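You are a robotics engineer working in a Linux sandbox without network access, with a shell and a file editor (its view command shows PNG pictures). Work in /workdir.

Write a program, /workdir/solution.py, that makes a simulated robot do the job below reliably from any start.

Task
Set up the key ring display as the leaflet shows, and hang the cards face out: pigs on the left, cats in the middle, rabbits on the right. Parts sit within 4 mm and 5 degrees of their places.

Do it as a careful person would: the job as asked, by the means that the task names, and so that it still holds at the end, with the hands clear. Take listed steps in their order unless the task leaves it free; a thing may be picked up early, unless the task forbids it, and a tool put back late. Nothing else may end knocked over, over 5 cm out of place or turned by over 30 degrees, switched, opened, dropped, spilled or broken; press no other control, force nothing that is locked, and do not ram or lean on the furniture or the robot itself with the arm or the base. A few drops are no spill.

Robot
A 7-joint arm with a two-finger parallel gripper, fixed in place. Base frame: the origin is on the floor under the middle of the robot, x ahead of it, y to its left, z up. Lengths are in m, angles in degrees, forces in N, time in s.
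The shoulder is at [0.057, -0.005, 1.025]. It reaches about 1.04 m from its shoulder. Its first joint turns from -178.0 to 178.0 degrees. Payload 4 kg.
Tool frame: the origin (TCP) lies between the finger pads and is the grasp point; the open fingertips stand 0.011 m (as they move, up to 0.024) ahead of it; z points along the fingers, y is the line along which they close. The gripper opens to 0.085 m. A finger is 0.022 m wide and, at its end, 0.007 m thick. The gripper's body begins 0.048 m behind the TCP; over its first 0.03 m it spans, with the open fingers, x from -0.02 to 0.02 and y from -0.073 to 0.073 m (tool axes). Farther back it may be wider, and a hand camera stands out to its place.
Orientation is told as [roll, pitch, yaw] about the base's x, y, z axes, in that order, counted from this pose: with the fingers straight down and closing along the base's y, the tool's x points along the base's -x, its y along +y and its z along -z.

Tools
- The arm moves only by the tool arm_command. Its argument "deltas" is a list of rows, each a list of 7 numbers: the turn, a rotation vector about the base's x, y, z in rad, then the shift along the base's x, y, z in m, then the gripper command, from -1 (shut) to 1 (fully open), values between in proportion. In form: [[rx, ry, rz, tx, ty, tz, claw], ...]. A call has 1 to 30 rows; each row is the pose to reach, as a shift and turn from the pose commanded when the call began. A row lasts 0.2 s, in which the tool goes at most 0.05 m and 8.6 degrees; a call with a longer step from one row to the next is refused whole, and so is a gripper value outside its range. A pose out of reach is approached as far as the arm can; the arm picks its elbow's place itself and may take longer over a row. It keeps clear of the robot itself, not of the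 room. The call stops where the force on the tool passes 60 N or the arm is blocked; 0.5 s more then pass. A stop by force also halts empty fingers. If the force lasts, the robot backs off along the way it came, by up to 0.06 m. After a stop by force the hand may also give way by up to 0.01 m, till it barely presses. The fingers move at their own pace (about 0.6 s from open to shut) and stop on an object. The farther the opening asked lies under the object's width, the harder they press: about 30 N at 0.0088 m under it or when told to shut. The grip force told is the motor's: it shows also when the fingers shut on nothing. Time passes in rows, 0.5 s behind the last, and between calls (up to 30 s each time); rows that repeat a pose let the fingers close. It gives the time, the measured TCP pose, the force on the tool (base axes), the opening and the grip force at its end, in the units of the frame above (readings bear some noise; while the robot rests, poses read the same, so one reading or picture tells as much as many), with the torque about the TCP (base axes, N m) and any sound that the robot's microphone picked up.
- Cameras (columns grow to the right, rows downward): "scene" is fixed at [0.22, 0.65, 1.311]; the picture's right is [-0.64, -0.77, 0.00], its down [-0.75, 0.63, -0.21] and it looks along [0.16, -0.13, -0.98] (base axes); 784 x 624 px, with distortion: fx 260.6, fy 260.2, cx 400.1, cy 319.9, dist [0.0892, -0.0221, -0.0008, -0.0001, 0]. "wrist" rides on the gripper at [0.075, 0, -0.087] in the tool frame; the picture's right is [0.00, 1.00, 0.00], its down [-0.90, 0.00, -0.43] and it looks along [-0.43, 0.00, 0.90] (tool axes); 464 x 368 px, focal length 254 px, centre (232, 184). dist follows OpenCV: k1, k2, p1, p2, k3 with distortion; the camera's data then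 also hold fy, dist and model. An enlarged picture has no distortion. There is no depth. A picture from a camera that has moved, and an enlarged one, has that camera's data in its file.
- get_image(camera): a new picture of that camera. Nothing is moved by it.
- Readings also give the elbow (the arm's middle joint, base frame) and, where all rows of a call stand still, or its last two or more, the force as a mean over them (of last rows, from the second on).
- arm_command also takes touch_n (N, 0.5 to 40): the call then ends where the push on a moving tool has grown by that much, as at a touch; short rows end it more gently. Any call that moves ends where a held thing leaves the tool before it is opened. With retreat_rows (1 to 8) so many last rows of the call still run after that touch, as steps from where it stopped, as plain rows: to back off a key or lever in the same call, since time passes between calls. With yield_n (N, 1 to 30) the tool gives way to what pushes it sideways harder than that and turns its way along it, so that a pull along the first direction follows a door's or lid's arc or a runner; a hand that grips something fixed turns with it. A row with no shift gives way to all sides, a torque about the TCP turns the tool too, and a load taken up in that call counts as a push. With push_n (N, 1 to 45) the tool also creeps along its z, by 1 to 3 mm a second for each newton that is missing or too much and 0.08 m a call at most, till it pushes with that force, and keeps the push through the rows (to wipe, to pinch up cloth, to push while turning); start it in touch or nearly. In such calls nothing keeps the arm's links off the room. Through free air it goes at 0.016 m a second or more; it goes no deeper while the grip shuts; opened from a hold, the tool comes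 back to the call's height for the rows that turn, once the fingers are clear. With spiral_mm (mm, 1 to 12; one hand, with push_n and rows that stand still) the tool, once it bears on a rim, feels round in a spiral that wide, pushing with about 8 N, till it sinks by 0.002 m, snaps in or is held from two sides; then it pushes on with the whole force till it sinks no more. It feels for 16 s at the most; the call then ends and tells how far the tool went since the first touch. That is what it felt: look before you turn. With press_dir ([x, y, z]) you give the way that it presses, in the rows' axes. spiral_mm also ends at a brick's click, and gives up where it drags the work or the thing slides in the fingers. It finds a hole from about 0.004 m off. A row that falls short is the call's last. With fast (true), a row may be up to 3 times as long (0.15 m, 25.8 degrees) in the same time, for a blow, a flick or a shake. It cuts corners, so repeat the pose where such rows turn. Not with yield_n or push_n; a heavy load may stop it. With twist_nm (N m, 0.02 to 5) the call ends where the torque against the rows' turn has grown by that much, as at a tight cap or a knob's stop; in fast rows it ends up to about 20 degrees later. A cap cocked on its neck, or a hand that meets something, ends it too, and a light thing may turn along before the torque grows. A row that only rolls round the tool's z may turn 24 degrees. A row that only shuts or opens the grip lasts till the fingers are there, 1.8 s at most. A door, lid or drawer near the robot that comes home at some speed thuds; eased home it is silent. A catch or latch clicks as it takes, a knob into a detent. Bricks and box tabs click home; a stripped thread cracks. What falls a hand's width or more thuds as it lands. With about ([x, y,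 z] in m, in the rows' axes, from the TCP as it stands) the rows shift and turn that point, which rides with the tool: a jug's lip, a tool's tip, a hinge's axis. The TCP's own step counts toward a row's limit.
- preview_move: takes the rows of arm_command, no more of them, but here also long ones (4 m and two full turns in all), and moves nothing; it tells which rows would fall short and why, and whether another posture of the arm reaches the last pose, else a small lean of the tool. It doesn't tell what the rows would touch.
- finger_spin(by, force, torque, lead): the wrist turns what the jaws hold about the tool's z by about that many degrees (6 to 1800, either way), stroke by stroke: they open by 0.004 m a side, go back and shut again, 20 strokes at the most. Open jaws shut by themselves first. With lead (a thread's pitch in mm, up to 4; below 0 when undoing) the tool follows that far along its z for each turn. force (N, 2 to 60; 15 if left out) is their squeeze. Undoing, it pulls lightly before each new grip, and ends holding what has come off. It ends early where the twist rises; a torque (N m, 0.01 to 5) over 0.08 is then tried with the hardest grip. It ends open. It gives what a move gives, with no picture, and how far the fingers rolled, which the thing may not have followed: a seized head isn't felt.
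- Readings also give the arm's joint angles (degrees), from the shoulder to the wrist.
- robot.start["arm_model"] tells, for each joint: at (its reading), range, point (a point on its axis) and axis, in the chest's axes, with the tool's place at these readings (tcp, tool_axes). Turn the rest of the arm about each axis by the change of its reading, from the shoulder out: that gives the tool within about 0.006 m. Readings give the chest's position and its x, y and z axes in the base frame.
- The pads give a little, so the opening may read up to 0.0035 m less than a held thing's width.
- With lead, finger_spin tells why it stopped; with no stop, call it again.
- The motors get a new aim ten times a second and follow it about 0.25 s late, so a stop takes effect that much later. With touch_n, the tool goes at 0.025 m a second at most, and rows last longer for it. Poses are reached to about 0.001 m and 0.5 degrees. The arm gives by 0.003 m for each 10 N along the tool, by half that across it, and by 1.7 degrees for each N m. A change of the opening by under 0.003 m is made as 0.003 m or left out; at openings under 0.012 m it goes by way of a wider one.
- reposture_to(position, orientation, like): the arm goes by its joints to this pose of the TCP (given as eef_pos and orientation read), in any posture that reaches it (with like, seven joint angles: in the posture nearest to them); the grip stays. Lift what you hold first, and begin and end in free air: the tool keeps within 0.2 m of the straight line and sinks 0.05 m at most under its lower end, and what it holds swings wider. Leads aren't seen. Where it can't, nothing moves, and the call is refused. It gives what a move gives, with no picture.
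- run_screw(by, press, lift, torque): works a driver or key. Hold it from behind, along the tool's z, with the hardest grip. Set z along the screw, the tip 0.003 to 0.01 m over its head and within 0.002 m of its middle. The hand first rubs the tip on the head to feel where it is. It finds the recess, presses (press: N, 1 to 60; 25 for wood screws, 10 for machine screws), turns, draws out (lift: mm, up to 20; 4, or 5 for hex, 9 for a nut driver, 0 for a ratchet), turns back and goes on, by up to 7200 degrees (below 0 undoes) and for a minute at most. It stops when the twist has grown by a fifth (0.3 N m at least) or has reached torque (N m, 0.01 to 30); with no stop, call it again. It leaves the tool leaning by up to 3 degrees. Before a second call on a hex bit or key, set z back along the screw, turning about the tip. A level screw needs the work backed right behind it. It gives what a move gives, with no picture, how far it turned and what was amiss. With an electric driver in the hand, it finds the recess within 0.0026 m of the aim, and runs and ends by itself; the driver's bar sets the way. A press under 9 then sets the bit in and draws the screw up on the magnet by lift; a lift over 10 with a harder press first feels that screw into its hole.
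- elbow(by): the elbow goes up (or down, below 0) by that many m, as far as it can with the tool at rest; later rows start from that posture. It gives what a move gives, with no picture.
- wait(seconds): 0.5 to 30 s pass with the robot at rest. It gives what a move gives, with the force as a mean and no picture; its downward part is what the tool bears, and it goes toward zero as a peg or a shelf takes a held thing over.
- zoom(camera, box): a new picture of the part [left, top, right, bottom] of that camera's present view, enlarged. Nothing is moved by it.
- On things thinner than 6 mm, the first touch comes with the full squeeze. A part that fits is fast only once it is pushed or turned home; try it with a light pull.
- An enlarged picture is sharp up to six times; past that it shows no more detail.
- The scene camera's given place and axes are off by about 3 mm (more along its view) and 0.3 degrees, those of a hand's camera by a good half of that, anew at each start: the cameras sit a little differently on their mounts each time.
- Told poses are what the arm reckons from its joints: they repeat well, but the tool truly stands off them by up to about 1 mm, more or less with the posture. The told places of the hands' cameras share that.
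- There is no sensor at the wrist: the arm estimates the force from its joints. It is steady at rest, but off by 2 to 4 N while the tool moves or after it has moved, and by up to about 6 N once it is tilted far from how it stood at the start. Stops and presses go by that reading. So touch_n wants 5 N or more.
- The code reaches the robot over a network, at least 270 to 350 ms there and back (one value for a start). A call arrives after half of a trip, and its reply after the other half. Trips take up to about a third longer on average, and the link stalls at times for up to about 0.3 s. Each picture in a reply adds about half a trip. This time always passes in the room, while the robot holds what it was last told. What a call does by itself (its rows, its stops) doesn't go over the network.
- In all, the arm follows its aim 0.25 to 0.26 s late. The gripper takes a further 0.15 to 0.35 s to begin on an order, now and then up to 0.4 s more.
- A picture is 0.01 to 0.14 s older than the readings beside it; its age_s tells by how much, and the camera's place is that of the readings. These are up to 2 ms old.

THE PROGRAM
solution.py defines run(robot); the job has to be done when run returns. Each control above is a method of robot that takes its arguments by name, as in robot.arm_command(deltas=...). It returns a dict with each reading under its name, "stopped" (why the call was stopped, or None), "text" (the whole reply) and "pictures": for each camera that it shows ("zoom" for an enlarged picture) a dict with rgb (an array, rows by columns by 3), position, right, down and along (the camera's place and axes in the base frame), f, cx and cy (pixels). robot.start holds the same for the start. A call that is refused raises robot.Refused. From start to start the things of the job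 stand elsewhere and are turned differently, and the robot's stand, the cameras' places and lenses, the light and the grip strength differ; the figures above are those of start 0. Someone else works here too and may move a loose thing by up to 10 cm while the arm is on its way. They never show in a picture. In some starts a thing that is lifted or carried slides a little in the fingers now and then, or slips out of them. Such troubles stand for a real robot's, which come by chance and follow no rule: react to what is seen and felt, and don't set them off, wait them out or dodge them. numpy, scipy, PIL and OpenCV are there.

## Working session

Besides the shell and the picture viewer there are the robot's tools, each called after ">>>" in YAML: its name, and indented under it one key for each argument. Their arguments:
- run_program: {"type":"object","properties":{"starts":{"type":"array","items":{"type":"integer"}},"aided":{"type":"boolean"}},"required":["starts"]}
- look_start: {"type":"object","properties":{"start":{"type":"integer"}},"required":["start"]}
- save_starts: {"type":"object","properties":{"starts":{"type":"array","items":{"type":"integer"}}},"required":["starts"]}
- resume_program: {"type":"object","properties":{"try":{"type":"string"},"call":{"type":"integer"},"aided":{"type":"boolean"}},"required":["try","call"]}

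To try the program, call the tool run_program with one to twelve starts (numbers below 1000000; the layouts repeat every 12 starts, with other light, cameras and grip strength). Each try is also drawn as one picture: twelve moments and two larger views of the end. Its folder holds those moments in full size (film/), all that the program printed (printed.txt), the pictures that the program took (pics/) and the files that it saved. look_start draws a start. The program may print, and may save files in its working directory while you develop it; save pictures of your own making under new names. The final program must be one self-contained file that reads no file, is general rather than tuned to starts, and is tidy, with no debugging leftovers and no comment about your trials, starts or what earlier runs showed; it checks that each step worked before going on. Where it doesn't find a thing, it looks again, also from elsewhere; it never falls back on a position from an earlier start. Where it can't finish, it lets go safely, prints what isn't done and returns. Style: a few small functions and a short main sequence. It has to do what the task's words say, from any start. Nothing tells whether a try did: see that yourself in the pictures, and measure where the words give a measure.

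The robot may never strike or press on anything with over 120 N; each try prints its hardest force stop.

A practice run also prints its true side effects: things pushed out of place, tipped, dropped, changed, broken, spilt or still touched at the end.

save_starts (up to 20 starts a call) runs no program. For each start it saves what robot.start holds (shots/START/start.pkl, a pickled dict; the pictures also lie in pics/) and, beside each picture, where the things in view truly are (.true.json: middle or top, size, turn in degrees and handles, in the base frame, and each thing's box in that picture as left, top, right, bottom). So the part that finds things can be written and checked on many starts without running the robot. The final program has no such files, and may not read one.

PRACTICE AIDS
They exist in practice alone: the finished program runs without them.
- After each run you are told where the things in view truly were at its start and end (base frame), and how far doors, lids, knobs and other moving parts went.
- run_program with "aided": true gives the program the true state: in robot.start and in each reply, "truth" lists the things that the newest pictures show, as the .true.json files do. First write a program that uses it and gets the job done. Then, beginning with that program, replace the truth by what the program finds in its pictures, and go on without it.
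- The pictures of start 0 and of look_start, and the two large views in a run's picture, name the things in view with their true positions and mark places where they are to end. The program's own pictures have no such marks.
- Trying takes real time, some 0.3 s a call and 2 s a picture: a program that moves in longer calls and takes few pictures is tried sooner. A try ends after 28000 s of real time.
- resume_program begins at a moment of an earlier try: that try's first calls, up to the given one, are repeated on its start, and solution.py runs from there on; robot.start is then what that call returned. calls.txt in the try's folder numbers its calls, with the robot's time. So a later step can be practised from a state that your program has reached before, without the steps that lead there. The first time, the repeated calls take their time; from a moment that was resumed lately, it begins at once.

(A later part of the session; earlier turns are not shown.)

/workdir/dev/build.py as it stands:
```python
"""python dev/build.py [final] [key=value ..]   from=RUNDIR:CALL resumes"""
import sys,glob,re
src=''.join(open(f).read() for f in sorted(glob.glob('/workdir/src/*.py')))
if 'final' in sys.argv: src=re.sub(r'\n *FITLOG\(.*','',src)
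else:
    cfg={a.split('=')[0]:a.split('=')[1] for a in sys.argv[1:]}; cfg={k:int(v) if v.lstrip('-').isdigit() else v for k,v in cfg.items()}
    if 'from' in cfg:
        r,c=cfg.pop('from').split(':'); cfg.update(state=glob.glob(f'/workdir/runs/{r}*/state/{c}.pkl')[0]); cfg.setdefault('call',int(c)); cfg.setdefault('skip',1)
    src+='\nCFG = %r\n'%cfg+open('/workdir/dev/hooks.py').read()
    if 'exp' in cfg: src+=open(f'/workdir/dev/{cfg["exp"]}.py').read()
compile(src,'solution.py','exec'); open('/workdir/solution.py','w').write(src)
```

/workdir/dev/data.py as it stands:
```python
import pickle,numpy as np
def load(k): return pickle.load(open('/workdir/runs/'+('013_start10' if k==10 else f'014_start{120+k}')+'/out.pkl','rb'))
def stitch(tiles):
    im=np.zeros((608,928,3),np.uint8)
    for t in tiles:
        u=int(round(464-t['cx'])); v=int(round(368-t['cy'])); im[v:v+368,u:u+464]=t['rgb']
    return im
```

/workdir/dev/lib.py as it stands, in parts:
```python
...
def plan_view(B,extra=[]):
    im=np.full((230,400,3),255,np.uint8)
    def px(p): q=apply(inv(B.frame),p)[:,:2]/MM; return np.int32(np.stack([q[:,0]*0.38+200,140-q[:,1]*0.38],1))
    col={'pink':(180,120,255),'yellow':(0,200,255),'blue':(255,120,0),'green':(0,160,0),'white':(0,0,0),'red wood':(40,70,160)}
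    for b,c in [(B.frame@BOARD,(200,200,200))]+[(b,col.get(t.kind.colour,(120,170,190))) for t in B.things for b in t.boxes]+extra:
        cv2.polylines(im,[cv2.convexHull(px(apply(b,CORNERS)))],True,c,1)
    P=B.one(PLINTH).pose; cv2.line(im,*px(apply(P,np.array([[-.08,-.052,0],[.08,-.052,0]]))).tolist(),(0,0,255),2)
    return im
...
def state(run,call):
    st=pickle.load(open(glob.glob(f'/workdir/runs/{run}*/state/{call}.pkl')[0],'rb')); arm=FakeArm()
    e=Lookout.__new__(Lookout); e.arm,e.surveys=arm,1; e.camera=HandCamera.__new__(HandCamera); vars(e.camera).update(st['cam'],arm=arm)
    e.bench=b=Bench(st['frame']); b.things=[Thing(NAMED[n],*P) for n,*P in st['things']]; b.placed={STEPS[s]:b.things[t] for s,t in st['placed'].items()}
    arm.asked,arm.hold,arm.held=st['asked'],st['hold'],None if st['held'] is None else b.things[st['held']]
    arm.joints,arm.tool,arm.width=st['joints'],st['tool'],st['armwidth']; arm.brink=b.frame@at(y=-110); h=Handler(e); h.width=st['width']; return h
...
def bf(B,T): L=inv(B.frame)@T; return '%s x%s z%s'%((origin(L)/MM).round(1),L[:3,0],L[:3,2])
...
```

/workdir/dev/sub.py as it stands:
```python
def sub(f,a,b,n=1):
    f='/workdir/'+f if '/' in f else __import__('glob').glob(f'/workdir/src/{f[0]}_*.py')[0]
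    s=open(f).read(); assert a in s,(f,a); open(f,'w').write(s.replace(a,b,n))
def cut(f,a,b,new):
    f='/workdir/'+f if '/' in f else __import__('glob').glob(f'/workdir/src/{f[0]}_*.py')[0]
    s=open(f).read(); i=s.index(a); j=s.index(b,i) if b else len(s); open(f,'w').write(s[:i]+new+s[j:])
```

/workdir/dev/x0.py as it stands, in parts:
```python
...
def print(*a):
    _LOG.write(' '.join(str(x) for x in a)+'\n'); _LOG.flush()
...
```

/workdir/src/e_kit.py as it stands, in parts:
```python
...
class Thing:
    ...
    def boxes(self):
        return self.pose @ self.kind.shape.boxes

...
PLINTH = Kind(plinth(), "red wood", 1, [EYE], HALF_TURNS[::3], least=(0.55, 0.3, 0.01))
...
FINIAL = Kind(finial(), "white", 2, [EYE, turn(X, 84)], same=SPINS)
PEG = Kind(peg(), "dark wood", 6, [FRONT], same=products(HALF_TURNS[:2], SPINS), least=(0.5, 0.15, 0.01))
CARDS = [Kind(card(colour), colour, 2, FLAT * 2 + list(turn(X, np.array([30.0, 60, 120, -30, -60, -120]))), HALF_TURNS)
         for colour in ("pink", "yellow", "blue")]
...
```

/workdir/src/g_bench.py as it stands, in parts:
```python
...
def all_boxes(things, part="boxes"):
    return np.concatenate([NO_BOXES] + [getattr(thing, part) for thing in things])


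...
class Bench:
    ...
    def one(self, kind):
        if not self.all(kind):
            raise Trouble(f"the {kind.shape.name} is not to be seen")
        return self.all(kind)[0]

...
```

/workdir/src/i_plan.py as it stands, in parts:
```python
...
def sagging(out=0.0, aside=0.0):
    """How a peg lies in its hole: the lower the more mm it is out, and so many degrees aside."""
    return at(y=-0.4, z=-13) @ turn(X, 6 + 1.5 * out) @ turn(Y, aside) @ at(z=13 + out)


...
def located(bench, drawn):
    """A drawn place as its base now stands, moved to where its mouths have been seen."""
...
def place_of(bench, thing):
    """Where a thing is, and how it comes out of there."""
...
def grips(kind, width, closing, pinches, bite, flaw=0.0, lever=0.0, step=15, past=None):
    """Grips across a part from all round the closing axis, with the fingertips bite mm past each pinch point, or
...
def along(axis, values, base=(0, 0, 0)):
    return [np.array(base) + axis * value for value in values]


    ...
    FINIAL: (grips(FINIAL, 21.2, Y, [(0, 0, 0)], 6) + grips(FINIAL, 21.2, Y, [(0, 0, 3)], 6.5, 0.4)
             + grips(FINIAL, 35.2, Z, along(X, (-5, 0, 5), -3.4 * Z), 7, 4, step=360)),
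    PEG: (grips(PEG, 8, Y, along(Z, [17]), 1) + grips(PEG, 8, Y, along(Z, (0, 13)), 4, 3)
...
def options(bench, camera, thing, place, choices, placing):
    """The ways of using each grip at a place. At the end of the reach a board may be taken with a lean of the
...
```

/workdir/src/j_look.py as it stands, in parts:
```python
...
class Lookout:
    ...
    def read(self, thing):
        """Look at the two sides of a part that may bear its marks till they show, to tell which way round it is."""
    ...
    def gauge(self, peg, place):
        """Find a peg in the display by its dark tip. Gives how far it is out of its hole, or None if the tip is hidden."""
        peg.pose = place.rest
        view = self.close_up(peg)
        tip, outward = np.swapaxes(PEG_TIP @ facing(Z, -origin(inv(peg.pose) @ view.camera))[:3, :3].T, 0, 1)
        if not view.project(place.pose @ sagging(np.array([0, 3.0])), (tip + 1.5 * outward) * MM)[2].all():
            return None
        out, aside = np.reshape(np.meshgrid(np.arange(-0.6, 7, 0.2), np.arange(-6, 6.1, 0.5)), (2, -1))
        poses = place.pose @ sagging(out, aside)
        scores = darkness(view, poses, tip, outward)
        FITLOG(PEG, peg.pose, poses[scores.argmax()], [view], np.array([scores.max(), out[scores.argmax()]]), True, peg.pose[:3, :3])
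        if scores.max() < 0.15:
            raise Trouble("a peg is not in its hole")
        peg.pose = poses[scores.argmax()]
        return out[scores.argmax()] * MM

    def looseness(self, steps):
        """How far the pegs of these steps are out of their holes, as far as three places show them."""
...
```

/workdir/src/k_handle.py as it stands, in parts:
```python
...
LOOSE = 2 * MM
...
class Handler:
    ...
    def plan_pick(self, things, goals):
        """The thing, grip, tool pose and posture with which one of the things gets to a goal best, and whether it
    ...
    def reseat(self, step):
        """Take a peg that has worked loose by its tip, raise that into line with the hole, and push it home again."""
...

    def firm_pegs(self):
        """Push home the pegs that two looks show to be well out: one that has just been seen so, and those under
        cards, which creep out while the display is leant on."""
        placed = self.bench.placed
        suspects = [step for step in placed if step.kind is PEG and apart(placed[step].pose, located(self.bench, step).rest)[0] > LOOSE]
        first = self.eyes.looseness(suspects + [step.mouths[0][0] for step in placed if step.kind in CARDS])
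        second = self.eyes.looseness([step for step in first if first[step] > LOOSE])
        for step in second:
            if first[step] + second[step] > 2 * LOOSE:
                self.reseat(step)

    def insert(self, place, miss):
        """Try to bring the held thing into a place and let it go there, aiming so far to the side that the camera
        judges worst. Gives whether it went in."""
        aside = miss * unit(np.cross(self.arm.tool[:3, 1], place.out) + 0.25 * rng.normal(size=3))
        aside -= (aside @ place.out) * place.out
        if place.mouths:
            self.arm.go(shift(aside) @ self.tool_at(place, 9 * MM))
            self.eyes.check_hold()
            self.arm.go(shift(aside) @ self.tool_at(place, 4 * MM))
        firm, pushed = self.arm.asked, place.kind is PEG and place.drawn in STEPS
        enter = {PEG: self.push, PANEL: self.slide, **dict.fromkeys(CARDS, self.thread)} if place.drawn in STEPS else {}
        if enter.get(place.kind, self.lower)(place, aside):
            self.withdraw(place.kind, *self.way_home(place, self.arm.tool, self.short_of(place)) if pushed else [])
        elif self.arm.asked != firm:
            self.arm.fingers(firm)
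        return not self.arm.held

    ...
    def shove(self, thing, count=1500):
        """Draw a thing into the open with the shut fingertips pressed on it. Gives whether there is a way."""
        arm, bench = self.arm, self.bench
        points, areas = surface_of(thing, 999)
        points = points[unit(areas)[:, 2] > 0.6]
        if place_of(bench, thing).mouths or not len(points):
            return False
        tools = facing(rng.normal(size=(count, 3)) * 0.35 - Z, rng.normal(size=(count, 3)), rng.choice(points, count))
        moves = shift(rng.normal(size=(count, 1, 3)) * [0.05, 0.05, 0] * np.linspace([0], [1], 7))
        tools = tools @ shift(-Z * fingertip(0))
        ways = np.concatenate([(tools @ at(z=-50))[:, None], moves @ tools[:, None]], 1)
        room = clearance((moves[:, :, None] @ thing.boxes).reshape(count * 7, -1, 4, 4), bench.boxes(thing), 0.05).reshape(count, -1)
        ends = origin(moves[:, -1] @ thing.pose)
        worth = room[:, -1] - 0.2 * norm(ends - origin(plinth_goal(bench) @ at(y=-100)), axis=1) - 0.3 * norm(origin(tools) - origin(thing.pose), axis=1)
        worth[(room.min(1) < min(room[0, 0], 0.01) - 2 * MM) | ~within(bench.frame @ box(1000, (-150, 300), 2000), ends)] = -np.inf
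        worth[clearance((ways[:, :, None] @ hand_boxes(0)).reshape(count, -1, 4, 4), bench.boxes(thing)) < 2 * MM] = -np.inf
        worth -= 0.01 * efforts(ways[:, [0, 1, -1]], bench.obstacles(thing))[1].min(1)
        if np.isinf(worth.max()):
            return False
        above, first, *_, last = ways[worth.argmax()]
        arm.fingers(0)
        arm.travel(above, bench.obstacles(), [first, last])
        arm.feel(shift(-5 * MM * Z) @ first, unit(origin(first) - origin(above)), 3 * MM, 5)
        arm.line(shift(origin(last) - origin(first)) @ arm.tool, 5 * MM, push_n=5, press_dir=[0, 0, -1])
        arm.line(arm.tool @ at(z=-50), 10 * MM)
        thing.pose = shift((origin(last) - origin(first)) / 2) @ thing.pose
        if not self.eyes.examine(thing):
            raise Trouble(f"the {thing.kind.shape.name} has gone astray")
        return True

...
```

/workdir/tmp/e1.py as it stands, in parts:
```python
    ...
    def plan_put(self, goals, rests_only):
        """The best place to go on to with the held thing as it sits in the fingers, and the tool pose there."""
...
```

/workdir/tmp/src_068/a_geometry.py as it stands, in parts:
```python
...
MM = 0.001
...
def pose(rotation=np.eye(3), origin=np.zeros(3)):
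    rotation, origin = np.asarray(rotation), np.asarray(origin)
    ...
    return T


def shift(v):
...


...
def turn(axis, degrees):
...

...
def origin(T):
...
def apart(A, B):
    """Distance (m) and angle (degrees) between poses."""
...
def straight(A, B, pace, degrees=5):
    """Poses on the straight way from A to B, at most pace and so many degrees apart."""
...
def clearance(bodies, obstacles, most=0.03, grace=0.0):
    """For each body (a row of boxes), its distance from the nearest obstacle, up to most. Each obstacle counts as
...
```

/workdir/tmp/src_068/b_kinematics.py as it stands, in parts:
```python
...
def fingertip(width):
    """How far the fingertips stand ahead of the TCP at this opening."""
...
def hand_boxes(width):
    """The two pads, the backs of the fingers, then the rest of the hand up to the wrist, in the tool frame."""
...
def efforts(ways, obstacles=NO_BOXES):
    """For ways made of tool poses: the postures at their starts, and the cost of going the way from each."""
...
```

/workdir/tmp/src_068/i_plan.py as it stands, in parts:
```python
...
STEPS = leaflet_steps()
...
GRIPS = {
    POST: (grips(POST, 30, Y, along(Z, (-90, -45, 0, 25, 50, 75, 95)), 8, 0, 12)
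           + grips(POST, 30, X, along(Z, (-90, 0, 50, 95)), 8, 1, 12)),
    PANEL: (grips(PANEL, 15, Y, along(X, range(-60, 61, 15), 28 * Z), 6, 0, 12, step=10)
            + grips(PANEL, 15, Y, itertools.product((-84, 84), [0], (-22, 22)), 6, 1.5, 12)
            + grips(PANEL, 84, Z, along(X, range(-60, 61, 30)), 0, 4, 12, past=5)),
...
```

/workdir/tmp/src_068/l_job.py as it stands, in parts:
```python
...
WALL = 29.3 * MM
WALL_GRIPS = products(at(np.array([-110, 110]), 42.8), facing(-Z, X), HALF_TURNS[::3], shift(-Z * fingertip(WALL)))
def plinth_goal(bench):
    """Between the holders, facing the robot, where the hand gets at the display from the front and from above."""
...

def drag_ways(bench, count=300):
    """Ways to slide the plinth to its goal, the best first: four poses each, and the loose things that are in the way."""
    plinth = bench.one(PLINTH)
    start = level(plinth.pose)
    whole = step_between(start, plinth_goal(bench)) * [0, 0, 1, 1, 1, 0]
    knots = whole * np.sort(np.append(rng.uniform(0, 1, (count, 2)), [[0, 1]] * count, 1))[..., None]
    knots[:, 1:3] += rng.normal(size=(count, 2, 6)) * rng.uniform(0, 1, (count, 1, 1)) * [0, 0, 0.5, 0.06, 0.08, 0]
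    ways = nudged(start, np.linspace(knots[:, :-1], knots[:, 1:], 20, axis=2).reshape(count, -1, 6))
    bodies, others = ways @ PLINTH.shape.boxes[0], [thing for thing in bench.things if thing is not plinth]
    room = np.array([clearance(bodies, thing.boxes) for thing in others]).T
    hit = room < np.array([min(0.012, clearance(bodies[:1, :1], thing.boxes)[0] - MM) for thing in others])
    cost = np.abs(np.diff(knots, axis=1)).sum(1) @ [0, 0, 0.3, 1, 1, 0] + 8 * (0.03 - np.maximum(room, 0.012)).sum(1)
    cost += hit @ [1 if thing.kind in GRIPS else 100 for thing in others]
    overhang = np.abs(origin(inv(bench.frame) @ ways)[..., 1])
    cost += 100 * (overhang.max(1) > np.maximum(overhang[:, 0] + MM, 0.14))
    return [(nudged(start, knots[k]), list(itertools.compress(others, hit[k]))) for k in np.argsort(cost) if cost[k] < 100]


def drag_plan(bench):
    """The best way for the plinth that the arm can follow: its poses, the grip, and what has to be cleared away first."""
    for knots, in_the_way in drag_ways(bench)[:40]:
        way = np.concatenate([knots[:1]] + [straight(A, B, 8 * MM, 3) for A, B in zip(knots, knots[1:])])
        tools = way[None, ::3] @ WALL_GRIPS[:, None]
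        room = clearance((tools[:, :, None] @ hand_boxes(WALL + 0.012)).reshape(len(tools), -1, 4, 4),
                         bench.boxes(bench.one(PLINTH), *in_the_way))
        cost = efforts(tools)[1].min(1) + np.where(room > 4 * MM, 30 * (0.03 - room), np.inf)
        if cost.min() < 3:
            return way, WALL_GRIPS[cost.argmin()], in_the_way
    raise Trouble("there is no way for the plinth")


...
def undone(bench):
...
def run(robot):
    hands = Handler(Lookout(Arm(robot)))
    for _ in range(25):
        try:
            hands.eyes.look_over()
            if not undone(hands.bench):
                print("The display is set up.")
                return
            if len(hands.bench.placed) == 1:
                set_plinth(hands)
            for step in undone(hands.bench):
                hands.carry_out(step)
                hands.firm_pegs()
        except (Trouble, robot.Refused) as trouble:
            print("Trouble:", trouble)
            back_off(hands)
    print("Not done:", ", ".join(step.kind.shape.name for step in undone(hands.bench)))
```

View /workdir/tmp/a.png

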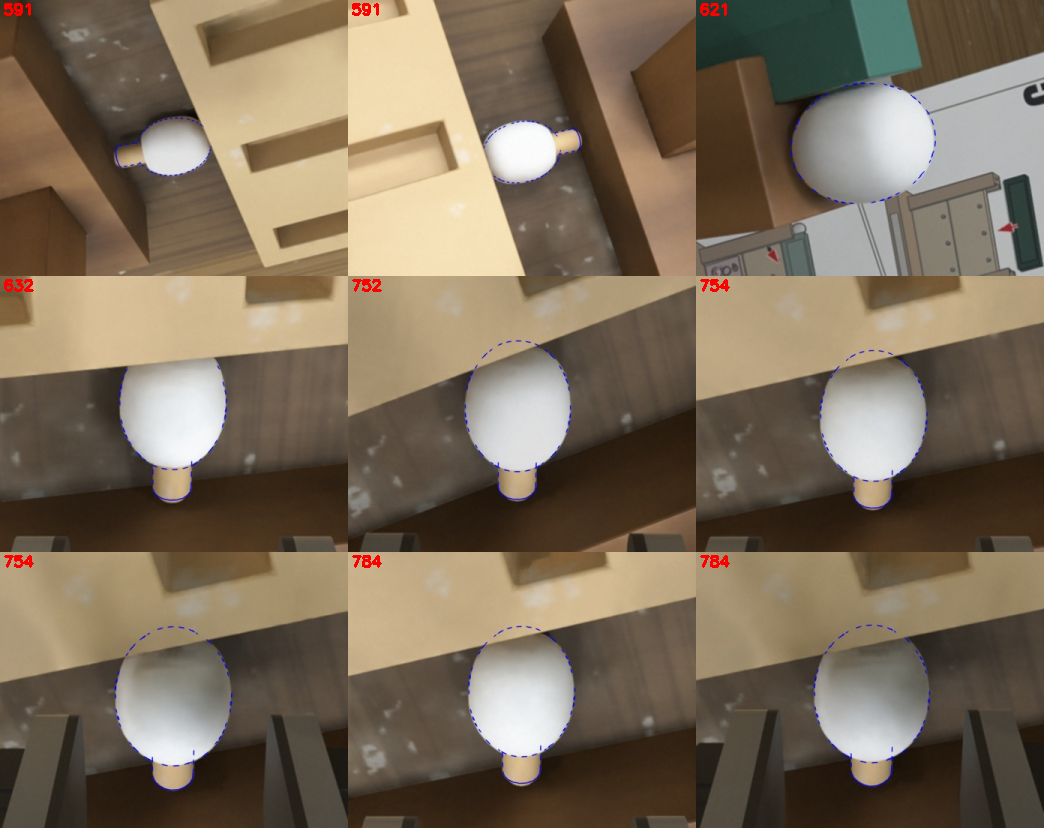

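```bash
cd /workdir && export OMP_NUM_THREADS=1 OPENBLAS_NUM_THREADS=1; cat dev/sub.py; cat > tmp/e2.py <<'EOF'
exec(open('/workdir/dev/sub.py').read())
sub('i', "turn(X, 6 + 1.5 * out) @", "turn(X, 6 + 1.35 * out + (out / 3.6) ** 7) @")
sub('j', "np.arange(-0.6, 7, 0.2)", "np.arange(-0.6, 5.7, 0.1)")
sub('i', """             + grips(FINIAL, 35.2,""", """             + grips(FINIAL, 21.2, Y, along(Z, (-3, -6)), 5, 2) + grips(FINIAL, 35.2,""")
cut('k', "    def firm_pegs(self):", "    def insert(self", '''    def firm_pegs(self):
        """Push home the pegs that two looks show to be well out, the worst first: one that has just been seen so,
        and those under cards, which creep out while the display is leant on. Gives whether there were any."""
        placed = self.bench.placed
        suspects = [step for step in placed if step.kind is PEG and apart(placed[step].pose, located(self.bench, step).rest)[0] > LOOSE]
        first = self.eyes.looseness(suspects + [step.mouths[0][0] for step in placed if step.kind in CARDS])
        second = self.eyes.looseness([step for step in first if first[step] > LOOSE])
        loose = [step for step in second if first[step] + second[step] > 2 * LOOSE]
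        for step in sorted(loose, key=lambda step: -first[step] - second[step]):
            self.reseat(step)
        return bool(loose)

''')
sub('k', """        worth[clearance((ways[:, :, None] @ hand_boxes(0)).reshape(count, -1, 4, 4), bench.boxes(thing)) < 2 * MM] = -np.inf
""", """        hands = (ways[:, :, None] @ hand_boxes(0)).reshape(count, -1, 4, 4)
        worth[(clearance(hands, bench.boxes(thing)) < 2 * MM) | (clearance(hands, all_boxes(bench.placed.values())[1:]) < 0.012)] = -np.inf
""")
sub('l', """            if not undone(hands.bench):
                print""", """            if not hands.firm_pegs() and not undone(hands.bench):
                print""")
EOF
python tmp/e2.py; grep -n "def plinth" -A14 src/e_kit.py; grep -v "fit#" runs/068_start37/log.txt | head -40 | cut -c1-170; ls runs/068_start37/state | sort -n | head -12
```

```text
def sub(f,a,b,n=1):
    f='/workdir/'+f if '/' in f else __import__('glob').glob(f'/workdir/src/{f[0]}_*.py')[0]
    s=open(f).read(); assert a in s,(f,a); open(f,'w').write(s.replace(a,b,n))
def cut(f,a,b,new):
    f='/workdir/'+f if '/' in f else __import__('glob').glob(f'/workdir/src/{f[0]}_*.py')[0]
    s=open(f).read(); i=s.index(a); j=s.index(b,i) if b else len(s); open(f,'w').write(s[:i]+new+s[j:])
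43:def plinth():
44-    shape = Shape("plinth", 12).block(box(280, 114.6, 30), "red wood")
45-    for x in (-110, 110):
46-        shape.mark(at(x, 12.5, 15), 30.9, 30.9, weight=4)
47-    return shape.mark(at(y=-57.5) @ FRONT, 152, 20, "grey")
48-
49-
50-def post_top():
51-    shape = Shape("post", 9).line([(14.9, 7.9, 111), (6.2, 7.9, 111), (6.2, -7.9, 111), (14.9, -7.9, 111)], Z, weight=3)
52-    return shape.mark(at(-4.5, 0, 111), 8.7, 8.7, round=True, weight=3)
53-
54-
55-def post():
56-    shape = post_top().block(box(29.8, 29.8, (-109, 111)), "red wood", 2).solid(box(26, 26, (-111, -109)))
57-    shape.line([(14.9, 7.9, 111), (14.9, 7.9, -87), (14.9, -7.9, -87), (14.9, -7.9, 111)], X)
0 0s look_over
21 41s recall 
25 106s examine header[-172 208 -2] x[-1 0.1 0] z[0.1 1 0] -> header[-171 208 -2] x[1 -0.1 0] z[0.1 1 0] 
32 123s examine pink card[384 -5 1] x[-0.1 1 0] z[-1 -0.1 0] -> pink card[384 -4 2] x[-0.1 1 0] z[-1 -0.1 0] ERR [-1.3 -0.8 0.1]
38 142s examine pink card[229 141 21] x[1 0 0.1] z[-0.1 -0.8 0.5] -> pink card[229 142 21] x[1 0 0.1] z[-0.1 -0.8 0.5] ERR [-1.2 0.3 -0.5]
44 164s examine yellow card[173 91 33] x[-0.2 1 0] z[0.5 0.1 0.9] -> yellow card[174 92 34] x[-0.2 1 0] z[0.5 0.1 0.9] ERR [-0.5 -0.2 -0.4]
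51 179s examine blue card[246 26 20] x[0.9 0.3 0] z[-0.3 0.9 0] -> blue card[247 27 19] x[0.9 0.3 0] z[-0.3 0.9 0] ERR [31.5 -75 -18.7]
57 198s examine finial[138 -131 24] x[-0.1 1 0] z[0 0 1] -> finial[138 -130 23] x[-0.2 1 0] z[0 0 1] 
64 215s examine finial[372 192 16] x[-0.6 0.6 0.5] z[-0.2 -0.7 0.6] -> finial[372 193 14] x[-0.7 -0.7 0] z[0 0 1] 
64 215s missing [] undone [1, 2, 3, 4, 5, 6, 7, 8, 9, 10, 11, 12, 13, 14, 15, 16, 17, 18, 19]
64 215s set_plinth 
64 215s park header[-171 208 -2] x[1 -0.1 0] z[0.1 1 0] 
64 215s read header[-171 208 -2] x[1 -0.1 0] z[0.1 1 0]
68 226s pick header[-171 208 -4] x[1 -0.1 0] z[-0.1 -1 0] grip52@[0 5 0] z[-0.7 -0.7 0] x[-0.7 0.7 0] 
77 240s grasp -> True w53.6 g33
79 243s put rest header[125 130 103] x[0 0 1] z[0 -1 0] 
86 259s release left -0.1
87 263s insert 0.0 -> True 
87 263s inspect header[125 130 103] x[0 0 1] z[0 -1 0] 
89 266s TROUBLE Trouble('there is no way for the plinth') ['set_plinth', 'drag_plan']
89 266s look_over
107 285s recall 
107 288s inspect header[126 131 103] x[0 0 1] z[0 -1 0] 
109 293s missing [] undone [1, 2, 3, 4, 5, 6, 7, 8, 9, 10, 11, 12, 13, 14, 15, 16, 17, 18, 19]
109 293s set_plinth 
109 293s TROUBLE Trouble('there is no way for the plinth') ['set_plinth', 'drag_plan']
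109 293s look_over
127 316s recall 
127 323s missing [] undone [1, 2, 3, 4, 5, 6, 7, 8, 9, 10, 11, 12, 13, 14, 15, 16, 17, 18, 19]
127 323s set_plinth 
127 323s TROUBLE Trouble('there is no way for the plinth') ['set_plinth', 'drag_plan']
127 323s look_over
145 347s recall 
145 351s missing [] undone [1, 2, 3, 4, 5, 6, 7, 8, 9, 10, 11, 12, 13, 14, 15, 16, 17, 18, 19]
145 351s set_plinth 
145 351s drag 
152 364s grasp -> True w29.6 g30
155 388s inspect plinth[1 0 14] x[1 0 0] z[0 0 1] 
158 393s carry_out step1 post
158 393s pick post[-289 -127 16] x[0 0 1] z[-1 0 0] grip30@[-8 0 -2] z[-1 0 -0.3] x[-0.3 0 1] 
64.pkl
68.pkl
79.pkl
89.pkl
109.pkl
127.pkl
145.pkl
158.pkl
171.pkl
193.pkl
208.pkl
217.pkl
```

```bash
cd /workdir && export OMP_NUM_THREADS=1 OPENBLAS_NUM_THREADS=1; cat > tmp/dp.py <<'EOF'
exec(open('/workdir/dev/lib.py').read())
h=state('068_start37',89); B=h.bench; print(bf(B,B.one(PLINTH).pose), bf(B,plinth_goal(B)))
cv2.imwrite('/workdir/tmp/a.png',cv2.resize(plan_view(B),None,fx=2,fy=2))
for t in range(3):
    t0=time.time(); W=drag_ways(B); out=[]
    for knots,inway in W:
        way = np.concatenate([knots[:1]] + [straight(A, Bb, 8 * MM, 3) for A, Bb in zip(knots, knots[1:])])
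        tools = way[None, ::3] @ WALL_GRIPS[:, None]
        room = clearance((tools[:, :, None] @ hand_boxes(WALL + 0.012)).reshape(len(tools), -1, 4, 4), B.boxes(B.one(PLINTH), *inway))
        e=efforts(tools)[1].min(1); cost=e+np.where(room > 4 * MM, 30 * (0.03 - room), np.inf)
        out.append((cost.min(),e.min(),room.max()*1000,len(inway)))
    out=np.array(out); print(len(W),np.flatnonzero(out[:,0]<3),time.time()-t0); print(out[:6].T)
    print(e,room)
EOF
python tmp/dp.py
```

```text
[  8.6 153.   14.8] x[ 0.05 -1.    0.  ] z[0. 0. 1.] [ 0.  -1.5 15. ] x[1. 0. 0.] z[0. 0. 1.]
117 [ 54  76  93  98  99 102 104 105 106 107 108 109 110 111 112 114 115 116] 1.1895005702972412
[[  inf   inf   inf   inf   inf   inf]
 [ 0.09  0.08  0.08  0.08  0.08  0.09]
 [-5.22 -3.9   0.04 -4.2  -3.41 -5.41]
 [ 0.    0.    0.    0.    0.    0.  ]]
[ inf  inf 0.69 0.09] [-0.01 -0.01  0.03  0.03]
111 [ 49  65  71  74  76  84  88  89  90  98  99 101 102 103 104 105 106 107 108 109 110] 0.9847095012664795
[[  inf   inf   inf   inf   inf   inf]
 [ 0.08  0.08  0.08  0.09  0.08  0.08]
 [-0.45 -3.89 -4.36 -5.22 -4.14 -1.36]
 [ 0.    0.    0.    0.    0.    0.  ]]
[ inf  inf 0.85 0.5 ] [-0.01 -0.01  0.02  0.02]
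130 [ 65 120 122 123 124 125 126 127 128 129] 1.2559995651245117
[[  inf   inf   inf   inf   inf   inf]
 [ 0.09  0.08  0.08  0.08  0.09  0.08]
 [-1.77 -2.44 -2.38 -4.55 -5.22 -4.22]
 [ 0.    0.    0.    0.    0.    0.  ]]
[ inf  inf 0.69 0.08] [-0.01 -0.01  0.01  0.01]
```

View /workdir/tmp/a.png

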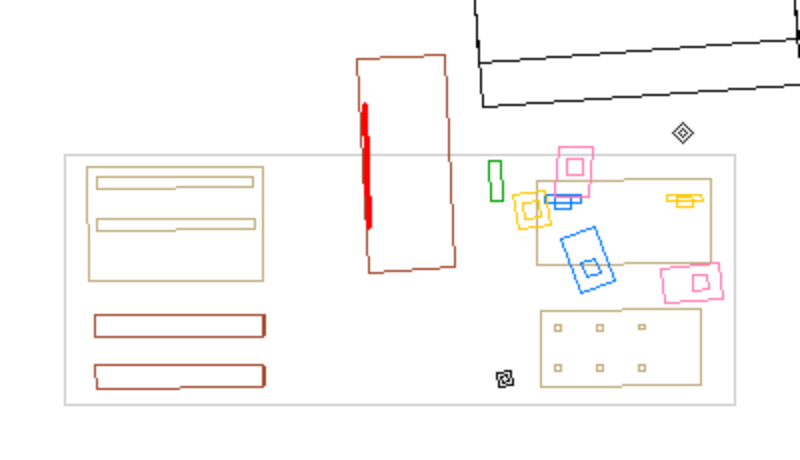

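```bash
cd /workdir && export OMP_NUM_THREADS=1 OPENBLAS_NUM_THREADS=1; cat > tmp/e3.py <<'EOF'
exec(open('/workdir/dev/sub.py').read())
sub('l', "drag_ways(bench)[:40]", "drag_ways(bench)")
sub('l', "def drag_ways(bench, count=300)", "def drag_ways(bench, count=600)")
sub('k', """        worth[(clearance(hands, bench.boxes(thing)) < 2 * MM) | (clearance(hands, all_boxes(bench.placed.values())[1:]) < 0.012)] = -np.inf
""", """        display = all_boxes([part for part in bench.placed.values() if part.kind is not PLINTH])
        worth[(clearance(hands, bench.boxes(thing)) < 2 * MM) | (clearance(hands, display) < 0.012)] = -np.inf
""")
EOF
python tmp/e3.py; cat > tmp/pc.py <<'EOF'
exec(open('/workdir/dev/lib.py').read())
def show(B,plan):
    if not plan: return print('   none')
    t,g,tool,q,direct=plan; print('  ',bf(B,t.pose),g.width,(origin(g.pose@shift(Z*fingertip(g.width)))/MM).round(),g.pose[:3,2],'direct',direct)
h=state('068_start40',1150); B=h.bench; t0=time.time(); show(B,h.plan_pick(B.loose([FINIAL]),[located(B,STEPS[6])])); print(time.time()-t0)
for run,call,step in (('068_start44',463,11),('068_start42',890,18),('068_start37',911,17)):
    h=state(run,call); B=h.bench; t0=time.time()
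    for ro in (False,True):
        try: p,tool=h.plan_put([located(B,STEPS[step])],ro); print(run,ro,bf(B,p.pose),p.drawn in STEPS,time.time()-t0)
        except Trouble as e: print(run,e)
import os
for s in (35,36,37,38,39,40,41,42,43,44):
    run=f'068_start{s}'; cs=sorted(int(f[:-4]) for f in os.listdir(f'/workdir/runs/{run}/state'))
    for c in cs:
        st=pickle.load(open(f'/workdir/runs/{run}/state/{c}.pkl','rb'))
        if len(st['placed'])>=11 and st['held'] is None: break
    h=state(run,c); B=h.bench; print(run,c,len(B.placed))
    for step in FIRST_CARDS:
        for card in B.loose([step.kind]):
            if not place_of(B,card).mouths:
                t0=time.time(); show(B,h.plan_pick([card],[located(B,step)]))
EOF
python tmp/pc.py
```

```text
   [-166.4   66.4    9.5] x[-0.04 -0.96  0.26] z[-1.    0.05  0.04] 0.0212 [-5.  0. -7.] [-0.97  0.   -0.26] direct False
3.249314785003662
068_start44 False [-75.  -52.    1.1] x[-0. -1.  0.] z[ 1. -0.  0.] False 2.835731029510498
068_start44 True [-75.  -52.    1.1] x[-0. -1.  0.] z[ 1. -0.  0.] False 4.566357374191284
068_start42 False [ -75.  -104.    12.1] x[-0. -1.  0.] z[-0.97  0.   -0.24] False 1.6384408473968506
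068_start42 True [ -75.  -104.    12.1] x[-0. -1.  0.] z[-0.97  0.   -0.24] False 4.033009767532349
068_start37 False [-250.  -104.    12.1] x[0. 1. 0.] z[ 0.97 -0.   -0.24] False 2.0282795429229736
068_start37 True [-250.  -104.    12.1] x[0. 1. 0.] z[ 0.97 -0.   -0.24] False 3.63853120803833
068_start35 407 11
   [448.9  89.9  -2. ] x[-0.96 -0.16  0.23] z[ 0.15 -0.99 -0.04] 0.046 [ 0. -6. 20.] [ 0.    0.71 -0.71] direct True
   [359.4 162.6   0.1] x[ 0.17  0.98 -0.01] z[-0.98  0.17  0.  ] 0.076 [8. 1. 0.] [0. 1. 0.] direct False
   [230.2 173.9  -0.9] x[-0.39 -0.9   0.19] z[ 0.92 -0.38  0.08] 0.046 [ 0. -4. -8.] [ 0.    0.87 -0.5 ] direct False
068_start36 569 11
   [223.3 183.   -1.6] x[ 0.82  0.57 -0.07] z[-0.57  0.81 -0.13] 0.046 [ 0. -1. 20.] [0.   0.87 0.5 ] direct False
   [385.8  27.4  19.3] x[0.98 0.22 0.01] z[-0.22  0.98 -0.01] 0.046 [  0.   2. -22.] [ 0.    0.97 -0.26] direct True
   [412.7 125.   17.3] x[ 0.39 -0.91 -0.15] z[-0.85 -0.42  0.31] 0.046 [ 0.  6. 20.] [ 0.   -0.71 -0.71] direct False
   [289.4  -3.6   1.6] x[ 0.03  1.   -0.  ] z[-1.    0.03 -0.01] 0.076 [-8.  1.  0.] [0. 1. 0.] direct False
068_start37 567 11
   [383.9  -4.3   1.9] x[-0.09  1.   -0.  ] z[-1.   -0.09 -0.01] 0.076 [-8.  1.  0.] [0. 1. 0.] direct False
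   [228.8 142.3  21. ] x[ 1.  -0.   0.1] z[-0.06 -0.84  0.54] 0.046 [  0.  -0. -20.] [ 0.   -0.71 -0.71] direct False
   [173.8  92.   34. ] x[-0.16  0.99 -0.  ] z[0.51 0.08 0.86] 0.046 [ 0. -0. 22.] [ 0.   -0.71 -0.71] direct False
   [247.   26.9  19.2] x[0.94 0.34 0.  ] z[-0.34  0.94 -0.01] 0.046 [  0.   3. -20.] [0.   0.87 0.5 ] direct False
068_start38 476 11
   [412.1  11.1  38.3] x[-0.96  0.29  0.  ] z[0.03 0.11 0.99] 0.046 [ 0. -3. 10.] [ 0.    0.26 -0.97] direct True
   [418.9 164.    1.8] x[ 0.07 -1.   -0.  ] z[ 1.    0.07 -0.  ] 0.046 [ 0. -1. 20.] [0.   0.97 0.26] direct False
   [328.1  17.5  18. ] x[-1.    0.07  0.02] z[0.07 0.94 0.34] 0.046 [ 0. -2. 22.] [ 0.   -0.87 -0.5 ] direct False
068_start39 524 11
   [449.7 -36.6  -0.8] x[ 0.96 -0.18 -0.23] z[ 0.17  0.98 -0.04] 0.046 [ 0. -1.  6.] [ 0.    0.97 -0.26] direct True
   [231.8  18.8  18.5] x[-0.98 -0.19 -0.07] z[-0.2   0.91  0.37] 0.046 [ 0.  1. 20.] [ 0.   -0.87 -0.5 ] direct False
   [415.1  78.7  17.1] x[-0.22 -0.97  0.07] z[-0.93  0.23  0.3 ] 0.076 [ 8. -1.  0.] [-0. -1.  0.] direct False
   [395.4  18.8  18.1] x[-0.99  0.13  0.05] z[0.14 0.92 0.35] 0.046 [ 0. -2. 22.] [ 0.   -0.87 -0.5 ] direct False
068_start40 522 11
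   [434.9  76.9   0.5] x[-1.   -0.02 -0.02] z[ 0.02 -1.   -0.02] 0.076 [-8. -1.  0.] [0.26 0.97 0.  ] direct False
   [365.3 170.6  -0.4] x[1. 0. 0.] z[ 0.    0.98 -0.21] 0.046 [  0.  -1. -22.] [0.   0.97 0.26] direct False
   [330.5 -25.6  16.5] x[ 0.98 -0.2   0.05] z[-0.2  -0.95  0.24] 0.046 [ 0.  4. 20.] [ 0.   -0.87 -0.5 ] direct False
   [243.3 131.5  17.7] x[ 0.98  0.16 -0.06] z[ 0.17 -0.92  0.35] 0.046 [  0.  -2. -22.] [ 0.   -0.97 -0.26] direct False
068_start41 635 11
   [292.2 166.3   1.5] x[ 0.31  0.95 -0.01] z[-0.95  0.31 -0.  ] 0.046 [ 0. -1. 20.] [ 0.    0.97 -0.26] direct True
   [476.4  77.3   2. ] x[-0.45  0.89  0.  ] z[ 0.86  0.44 -0.26] 0.046 [ 0.  2. -5.] [ 0.   -0.5   0.87] direct False
   [355.8 133.3  19. ] x[ 1. -0.  0.] z[-0.   -0.93  0.36] 0.046 [ 0. -0. 22.] [ 0.   -0.71 -0.71] direct False
068_start42 615 11
   none
   [335.4 192.4   3.9] x[ 0.01 -0.87  0.49] z[-1.   -0.03 -0.03] 0.076 [8. 4. 0.] [-0.5  -0.87  0.  ] direct False
   [177.9 161.5   0.1] x[-0.19  0.98 -0.01] z[-0.98 -0.19 -0.01] 0.046 [ 0.  1. 20.] [0. 1. 0.] direct False
   [274.4  11.9  15.6] x[-0.65 -0.73 -0.23] z[-0.76  0.62  0.2 ] 0.046 [ 0. -2.  6.] [ 0.   -0.97 -0.26] direct False
068_start43 509 11
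   [354.  -26.5  16.9] x[ 0.93 -0.35  0.11] z[-0.37 -0.89  0.27] 0.046 [ 0.  4. 20.] [ 0.   -0.87 -0.5 ] direct False
   [230.1 220.    1.4] x[-0.99  0.11  0.01] z[ 0.1   0.96 -0.25] 0.046 [  0.   1. -22.] [ 0.   -0.87  0.5 ] direct False
   [ 124.7 -104.6    1.5] x[-0.01 -1.    0.01] z[ 1.   -0.01 -0.  ] 0.046 [  0.  -4. -22.] [ 0.    0.87 -0.5 ] direct True
   [412.9 167.5   0.7] x[ 0.39  0.9  -0.19] z[-0.92  0.38 -0.1 ] 0.076 [ 8. -1.  0.] [0.26 0.97 0.  ] direct False
068_start44 446 11
   [449.6  29.5  -1.5] x[-0.97 -0.03  0.25] z[ 0.03 -1.   -0.  ] 0.046 [  0.  -6. -22.] [ 0.    0.71 -0.71] direct True
   none
   none
   [201.8  17.3  18.5] x[-0.93 -0.34 -0.13] z[-0.37  0.87  0.34] 0.046 [ 0. -2.  6.] [ 0.   -0.97 -0.26] direct False
   [323.6  16.6  17.8] x[-0.95  0.29  0.11] z[0.31 0.9  0.32] 0.046 [ 0.  1. 20.] [ 0.   -0.87 -0.5 ] direct False
   [215.6 134.2  17.9] x[ 0.87 -0.46  0.19] z[-0.5  -0.81  0.32] 0.046 [ 0. -2. -8.] [ 0.   -0.97 -0.26] direct False
```

```bash
cd /workdir && export OMP_NUM_THREADS=1 OPENBLAS_NUM_THREADS=1; cat > tmp/pc2.py <<'EOF'
exec(open('/workdir/dev/lib.py').read())
h=state('068_start44',446); B=h.bench
for t in B.loose(CARDS): print(t.kind.shape.name,bf(B,t.pose),t.doubtful, [np.isfinite(options(B,h.camera,t,place_of(B,t),GRIPS[t.kind],False).costs.min())], place_of(B,t).depth)
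cv2.imwrite('/workdir/tmp/a.png',cv2.resize(plan_view(B),None,fx=2.5,fy=2.5))
EOF
python tmp/pc2.py; grep -v "fit#" runs/068_start44/log.txt | awk '$1>=446' | grep -E "carry_out|pick|put|free|park|shove|TROUBLE|PEGS|reseat" | cut -c1-170
```

```text
pink card [449.6  29.5  -1.5] x[-0.97 -0.03  0.25] z[ 0.03 -1.   -0.  ] False [np.True_] 0.0
pink card [367.5 195.4   4.3] x[-0.97  0.15  0.21] z[ 0.14  0.99 -0.09] False [np.False_] 0.0
yellow card [430.4 172.9   0.4] x[ 0.39  0.9  -0.2 ] z[-0.92  0.38 -0.08] False [np.False_] 0.0
yellow card [201.8  17.3  18.5] x[-0.93 -0.34 -0.13] z[-0.37  0.87  0.34] False [np.True_] 0.01
blue card [323.6  16.6  17.8] x[-0.95  0.29  0.11] z[0.31 0.9  0.32] False [np.True_] 0.0
blue card [215.6 134.2  17.9] x[ 0.87 -0.46  0.19] z[-0.5  -0.81  0.32] False [np.True_] 0.01
446 956s PEGS [-7.1 86] 83 [-7 87] 82
446 956s carry_out step11 pink card
446 956s pick pink card[450 29 -2] x[-1 0 0.3] z[0 -1 0] grip46@[0 -6 -22] z[0 0.7 -0.7] x[0 0.7 0.7] 
452 971s pick pink card[450 30 -2] x[-1 0 0.3] z[0 -1 0] grip76@[-8 -1 0] z[-0.3 1 0] x[-1 -0.3 0] 
463 990s TROUBLE Trouble('there is no place for the pink card as it is held') ['carry_out', 'bring', 'plan_put']
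464 995s park pink card[471 16 42] x[-1 0 0.3] z[0 -1 0]
472 1021s PEGS [-7.1 86] 83
540 1155s PEGS [-7.1 86] 83
540 1155s carry_out step11 pink card
540 1155s pick pink card[-20 -111 2] x[0.7 -0.7 0] z[0.7 0.7 0] grip46@[0 -4 -22] z[0 0.9 -0.5] x[0 -0.5 -0.9] 
551 1172s put step11 pink card[-62 82 76] x[1 0 0] z[0 -0.1 1] 
580 1215s PEGS [-7.1 86] 84
580 1215s carry_out step12 yellow card
580 1218s pick yellow card[432 175 0] x[0.3 0.9 -0.3] z[-0.9 0.4 0] grip76@[-8 -1 0] z[0.3 1 0] x[1 -0.3 0] 
592 1237s put rest yellow card[-75 -52 1] x[0 -1 0] z[1 0 0] 
603 1270s pick yellow card[-75 -51 1] x[0 -1 0] z[1 0 0] grip46@[0 -6 6] z[0 0.7 -0.7] x[0 0.7 0.7] 
614 1287s put step12 yellow card[-1 82 74] x[1 0 0] z[0 -0.1 1] 
642 1322s PEGS [-7.1 86] 85 [-7.7 86] 85
642 1322s carry_out step13 blue card
642 1326s pick blue card[323 16 18] x[-0.9 0.3 0.1] z[0.3 0.9 0.3] grip46@[0 1 20] z[0 -0.9 -0.5] x[0 -0.5 0.9] 
655 1343s put rest blue card[-100 -52 36] x[0 -1 0] z[0.3 0 1] 
669 1361s pick blue card[-70 -52 2] x[0 -1 0] z[1 0 0] grip46@[0 -6 6] z[0 0.7 -0.7] x[0 0.7 0.7] 
681 1374s put step13 blue card[61 81 75] x[1 0 0] z[0 -0.1 1] 
684 1379s TROUBLE Slipped('a thing slipped out of the fingers') ['carry_out', 'bring', 'put', 'travel', 'reach', '<genexpr>', 'reposture', 'reposture', 'note']
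685 1380s PEGS [-7.8 86] 85
748 1661s PEGS [-7.8 86] 85
748 1661s carry_out step13 blue card
748 1665s pick blue card[-11 26 26] x[1 -0.2 -0.1] z[0.3 0.8 0.5] grip46@[0 1 20] z[0 1 0] x[0 0 1] 
758 1681s put step13 blue card[61 83 74] x[1 0 0] z[0 -0.1 1] 
804 1759s reseat step10 peg
814 1777s PEGS [-8.5 86] 85 [-7.7 86] 84
814 1777s carry_out step14 peg
814 1778s pick peg[262 -117 32] x[1 0 0] z[0 0 1] grip8@[1 0 16] z[0.7 0 -0.7] x[-0.7 0 -0.7] 
827 1798s put step14 peg[-61 86 187] x[1 0 0] z[0 -1 0.2] 
862 1869s PEGS [-9.2 86] 85 [-8.4 171] 81
862 1869s carry_out step15 peg
862 1870s pick peg[207 -117 32] x[1 0 0] z[0 0 1] grip8@[1 0 16] z[0.7 0 -0.7] x[-0.7 0 -0.7] 
878 1901s put step15 peg[-1 85 187] x[1 0 0] z[0 -1 0.2] 
909 1964s reseat step8 peg
917 1981s PEGS [-7.8 86] 84 [-9.8 85] 86 [-8.4 171] 82 [-8.4 170] 83
917 1981s carry_out step16 peg
917 1981s pick peg[317 -63 32] x[1 0 0] z[0 0 1] grip8@[1 0 16] z[0.5 0 -0.9] x[-0.9 0 -0.5] 
932 2013s put step16 peg[60 84 187] x[1 0 0] z[0 -1 0.2] 
966 2093s reseat step9 peg
981 2129s PEGS [-7.8 86] 85 [-7.7 85] 85 [-10.5 85] 87 [-7.7 170] 83 [-7.7 170] 83 [-7.6 171] 81
981 2129s carry_out step17 pink card
981 2132s pick pink card[367 195 4] x[-1 0.2 0.2] z[0.1 1 -0.1] grip46@[0 3 -8] z[0 -0.7 0.7] x[0 -0.7 -0.7] 
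995 2162s put rest pink card[-100 -52 36] x[0 1 0] z[-0.3 0 -1] 
1006 2207s pick pink card[-68 -52 2] x[0 1 0] z[-1 0 0] grip46@[0 -4 -22] z[0 0.9 -0.5] x[0 -0.5 -0.9] 
1019 2235s put step17 pink card[-63 83 158] x[1 0 0] z[0 -0.1 1] 
1056 2308s reseat step10 peg
1066 2334s PEGS [-8.5 86] 85 [-8.4 86] 85 [-8.4 170] 85 [-8.4 170] 83 [-7.6 171] 81
1066 2334s carry_out step18 yellow card
1066 2336s pick yellow card[202 17 19] x[-0.9 -0.3 -0.1] z[-0.4 0.9 0.3] grip46@[0 -2 6] z[0 -1 -0.3] x[0 -0.3 1] 
1077 2360s put rest yellow card[-75 -52 12] x[0 1 0] z[1 0 -0.2] 
1086 2387s pick yellow card[-74 -52 11] x[0 1 0] z[1 0 -0.3] grip46@[0 2 -5] z[0 -0.5 0.9] x[0 0.9 0.5] 
1097 2409s put rest yellow card[-50 -52 36] x[0 -1 0] z[0.3 0 -1] 
1109 2440s pick yellow card[-82 -52 2] x[0 -1 0] z[1 0 0] grip46@[0 -6 6] z[0 0.7 -0.7] x[0 0.7 0.7] 
1122 2464s put step18 yellow card[1 83 158] x[1 0 0] z[0 -0.1 1] 
1158 2521s reseat step9 peg
1166 2539s PEGS [-9.2 86] 86 [-7.7 86] 85 [-8.4 85] 85 [-9.1 170] 85 [-8.4 170] 85 [-8.4 170] 82
1166 2539s carry_out step19 blue card
1166 2541s pick blue card[216 134 18] x[0.9 -0.5 0.2] z[-0.5 -0.8 0.3] grip46@[0 -2 -8] z[0 -1 -0.3] x[0 0.3 -1] 
1182 2573s put rest blue card[-75 -52 12] x[0 -1 0] z[-1 0 -0.2] 
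1193 2621s pick blue card[-75 -52 11] x[0 -1 0] z[-1 0 -0.3] grip46@[0 0 -20] z[0 -0.7 0.7] x[0 0.7 0.7] 
1204 2648s put rest blue card[-100 -52 36] x[0 1 0] z[-0.3 0 -1] 
1215 2675s pick blue card[-68 -52 2] x[0 1 0] z[-1 0 0] grip46@[0 -6 -22] z[0 0.7 -0.7] x[0 0.7 0.7] 
1229 2701s put step19 blue card[61 82 158] x[1 0 0] z[0 -0.1 1] 
1263 2764s PEGS [-9.9 85] 86 [-9.8 85] 86 [-9.8 169] 86 [-8.4 170] 85 [-9 170] 84
```

View /workdir/tmp/a.png

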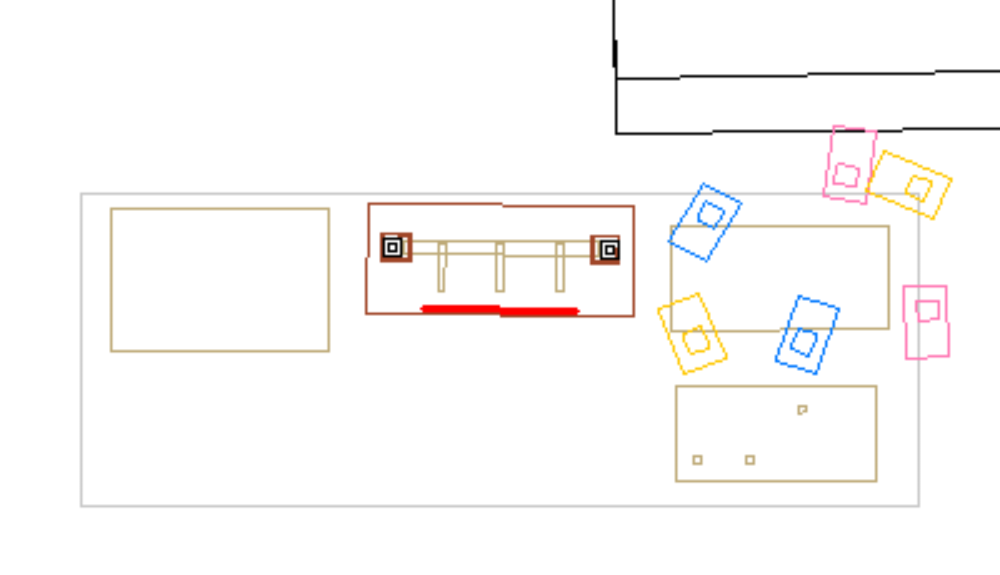

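```bash
cd /workdir && python dev/build.py until=45
```

```text
(no output)
```

>>> run_program:
  starts: [44]
  aided: true

```text
start 44: the program ran to its end; ended at 115 s after 45 calls; force stops 0; side effects: none; picture: runs/072_start44/film.png
truly, at the start (base frame, m): display plinth middle [0.226, 0.388, 0.764], turned -135.0 degrees; grooved post middle [-0.028, 0.565, 0.764], turned -127.0 degrees; grooved post middle [0.019, 0.61, 0.764], turned -127.0 degrees; peg panel middle [0.153, 0.744, 0.797], turned -46.0 degrees; dark wooden peg middle [0.361, 0.247, 0.78], turned -46.0 degrees; pig key ring card middle [0.657, 0.308, 0.746], turned 124.0 degrees; dark wooden peg middle [0.399, 0.207, 0.78], turned -46.0 degrees; cat key ring card middle [0.686, 0.247, 0.755], turned 20.0 degrees; dark wooden peg middle [0.437, 0.167, 0.78], turned -46.0 degrees; rabbit key ring card middle [0.508, 0.374, 0.761], turned -75.0 degrees; peg panel middle [0.114, 0.706, 0.797], turned -46.0 degrees; dark wooden peg middle [0.322, 0.21, 0.78], turned -46.0 degrees; pig key ring card middle [0.595, 0.132, 0.753], turned 135.0 degrees; dark wooden peg middle [0.36, 0.17, 0.78], turned -46.0 degrees; cat key ring card middle [0.417, 0.307, 0.761], turned 154.0 degrees; dark wooden peg middle [0.398, 0.13, 0.78], turned -46.0 degrees
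truly, at the end (base frame, m): display plinth middle [0.226, 0.388, 0.764], turned -135.0 degrees; grooved post middle [-0.028, 0.565, 0.764], turned -127.0 degrees; grooved post middle [0.019, 0.61, 0.764], turned -127.0 degrees; peg panel middle [0.153, 0.744, 0.797], turned -46.0 degrees; dark wooden peg middle [0.361, 0.247, 0.78], turned -46.0 degrees; pig key ring card middle [0.657, 0.308, 0.746], turned 124.0 degrees; dark wooden peg middle [0.399, 0.207, 0.78], turned -46.0 degrees; cat key ring card middle [0.686, 0.247, 0.755], turned 20.0 degrees; rabbit key ring card middle [0.508, 0.374, 0.761], turned -75.0 degrees; peg panel middle [0.114, 0.706, 0.797], turned -46.0 degrees; dark wooden peg middle [0.322, 0.21, 0.78], turned -46.0 degrees; pig key ring card middle [0.595, 0.132, 0.753], turned 135.0 degrees; dark wooden peg middle [0.36, 0.17, 0.78], turned -46.0 degrees; cat key ring card middle [0.417, 0.307, 0.761], turned 154.0 degrees; rabbit key ring card middle [0.5, 0.217, 0.76], turned 116.0 degrees; green header sign middle [0.074, 0.668, 0.781], turned -46.0 degrees
halt until
calls 45 real 82 cpu 30 troubles 0
```

```bash
cd /workdir && python dev/build.py limit=3500 same=3 && cp -r src tmp/src_073
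```

```text
(no output)
```

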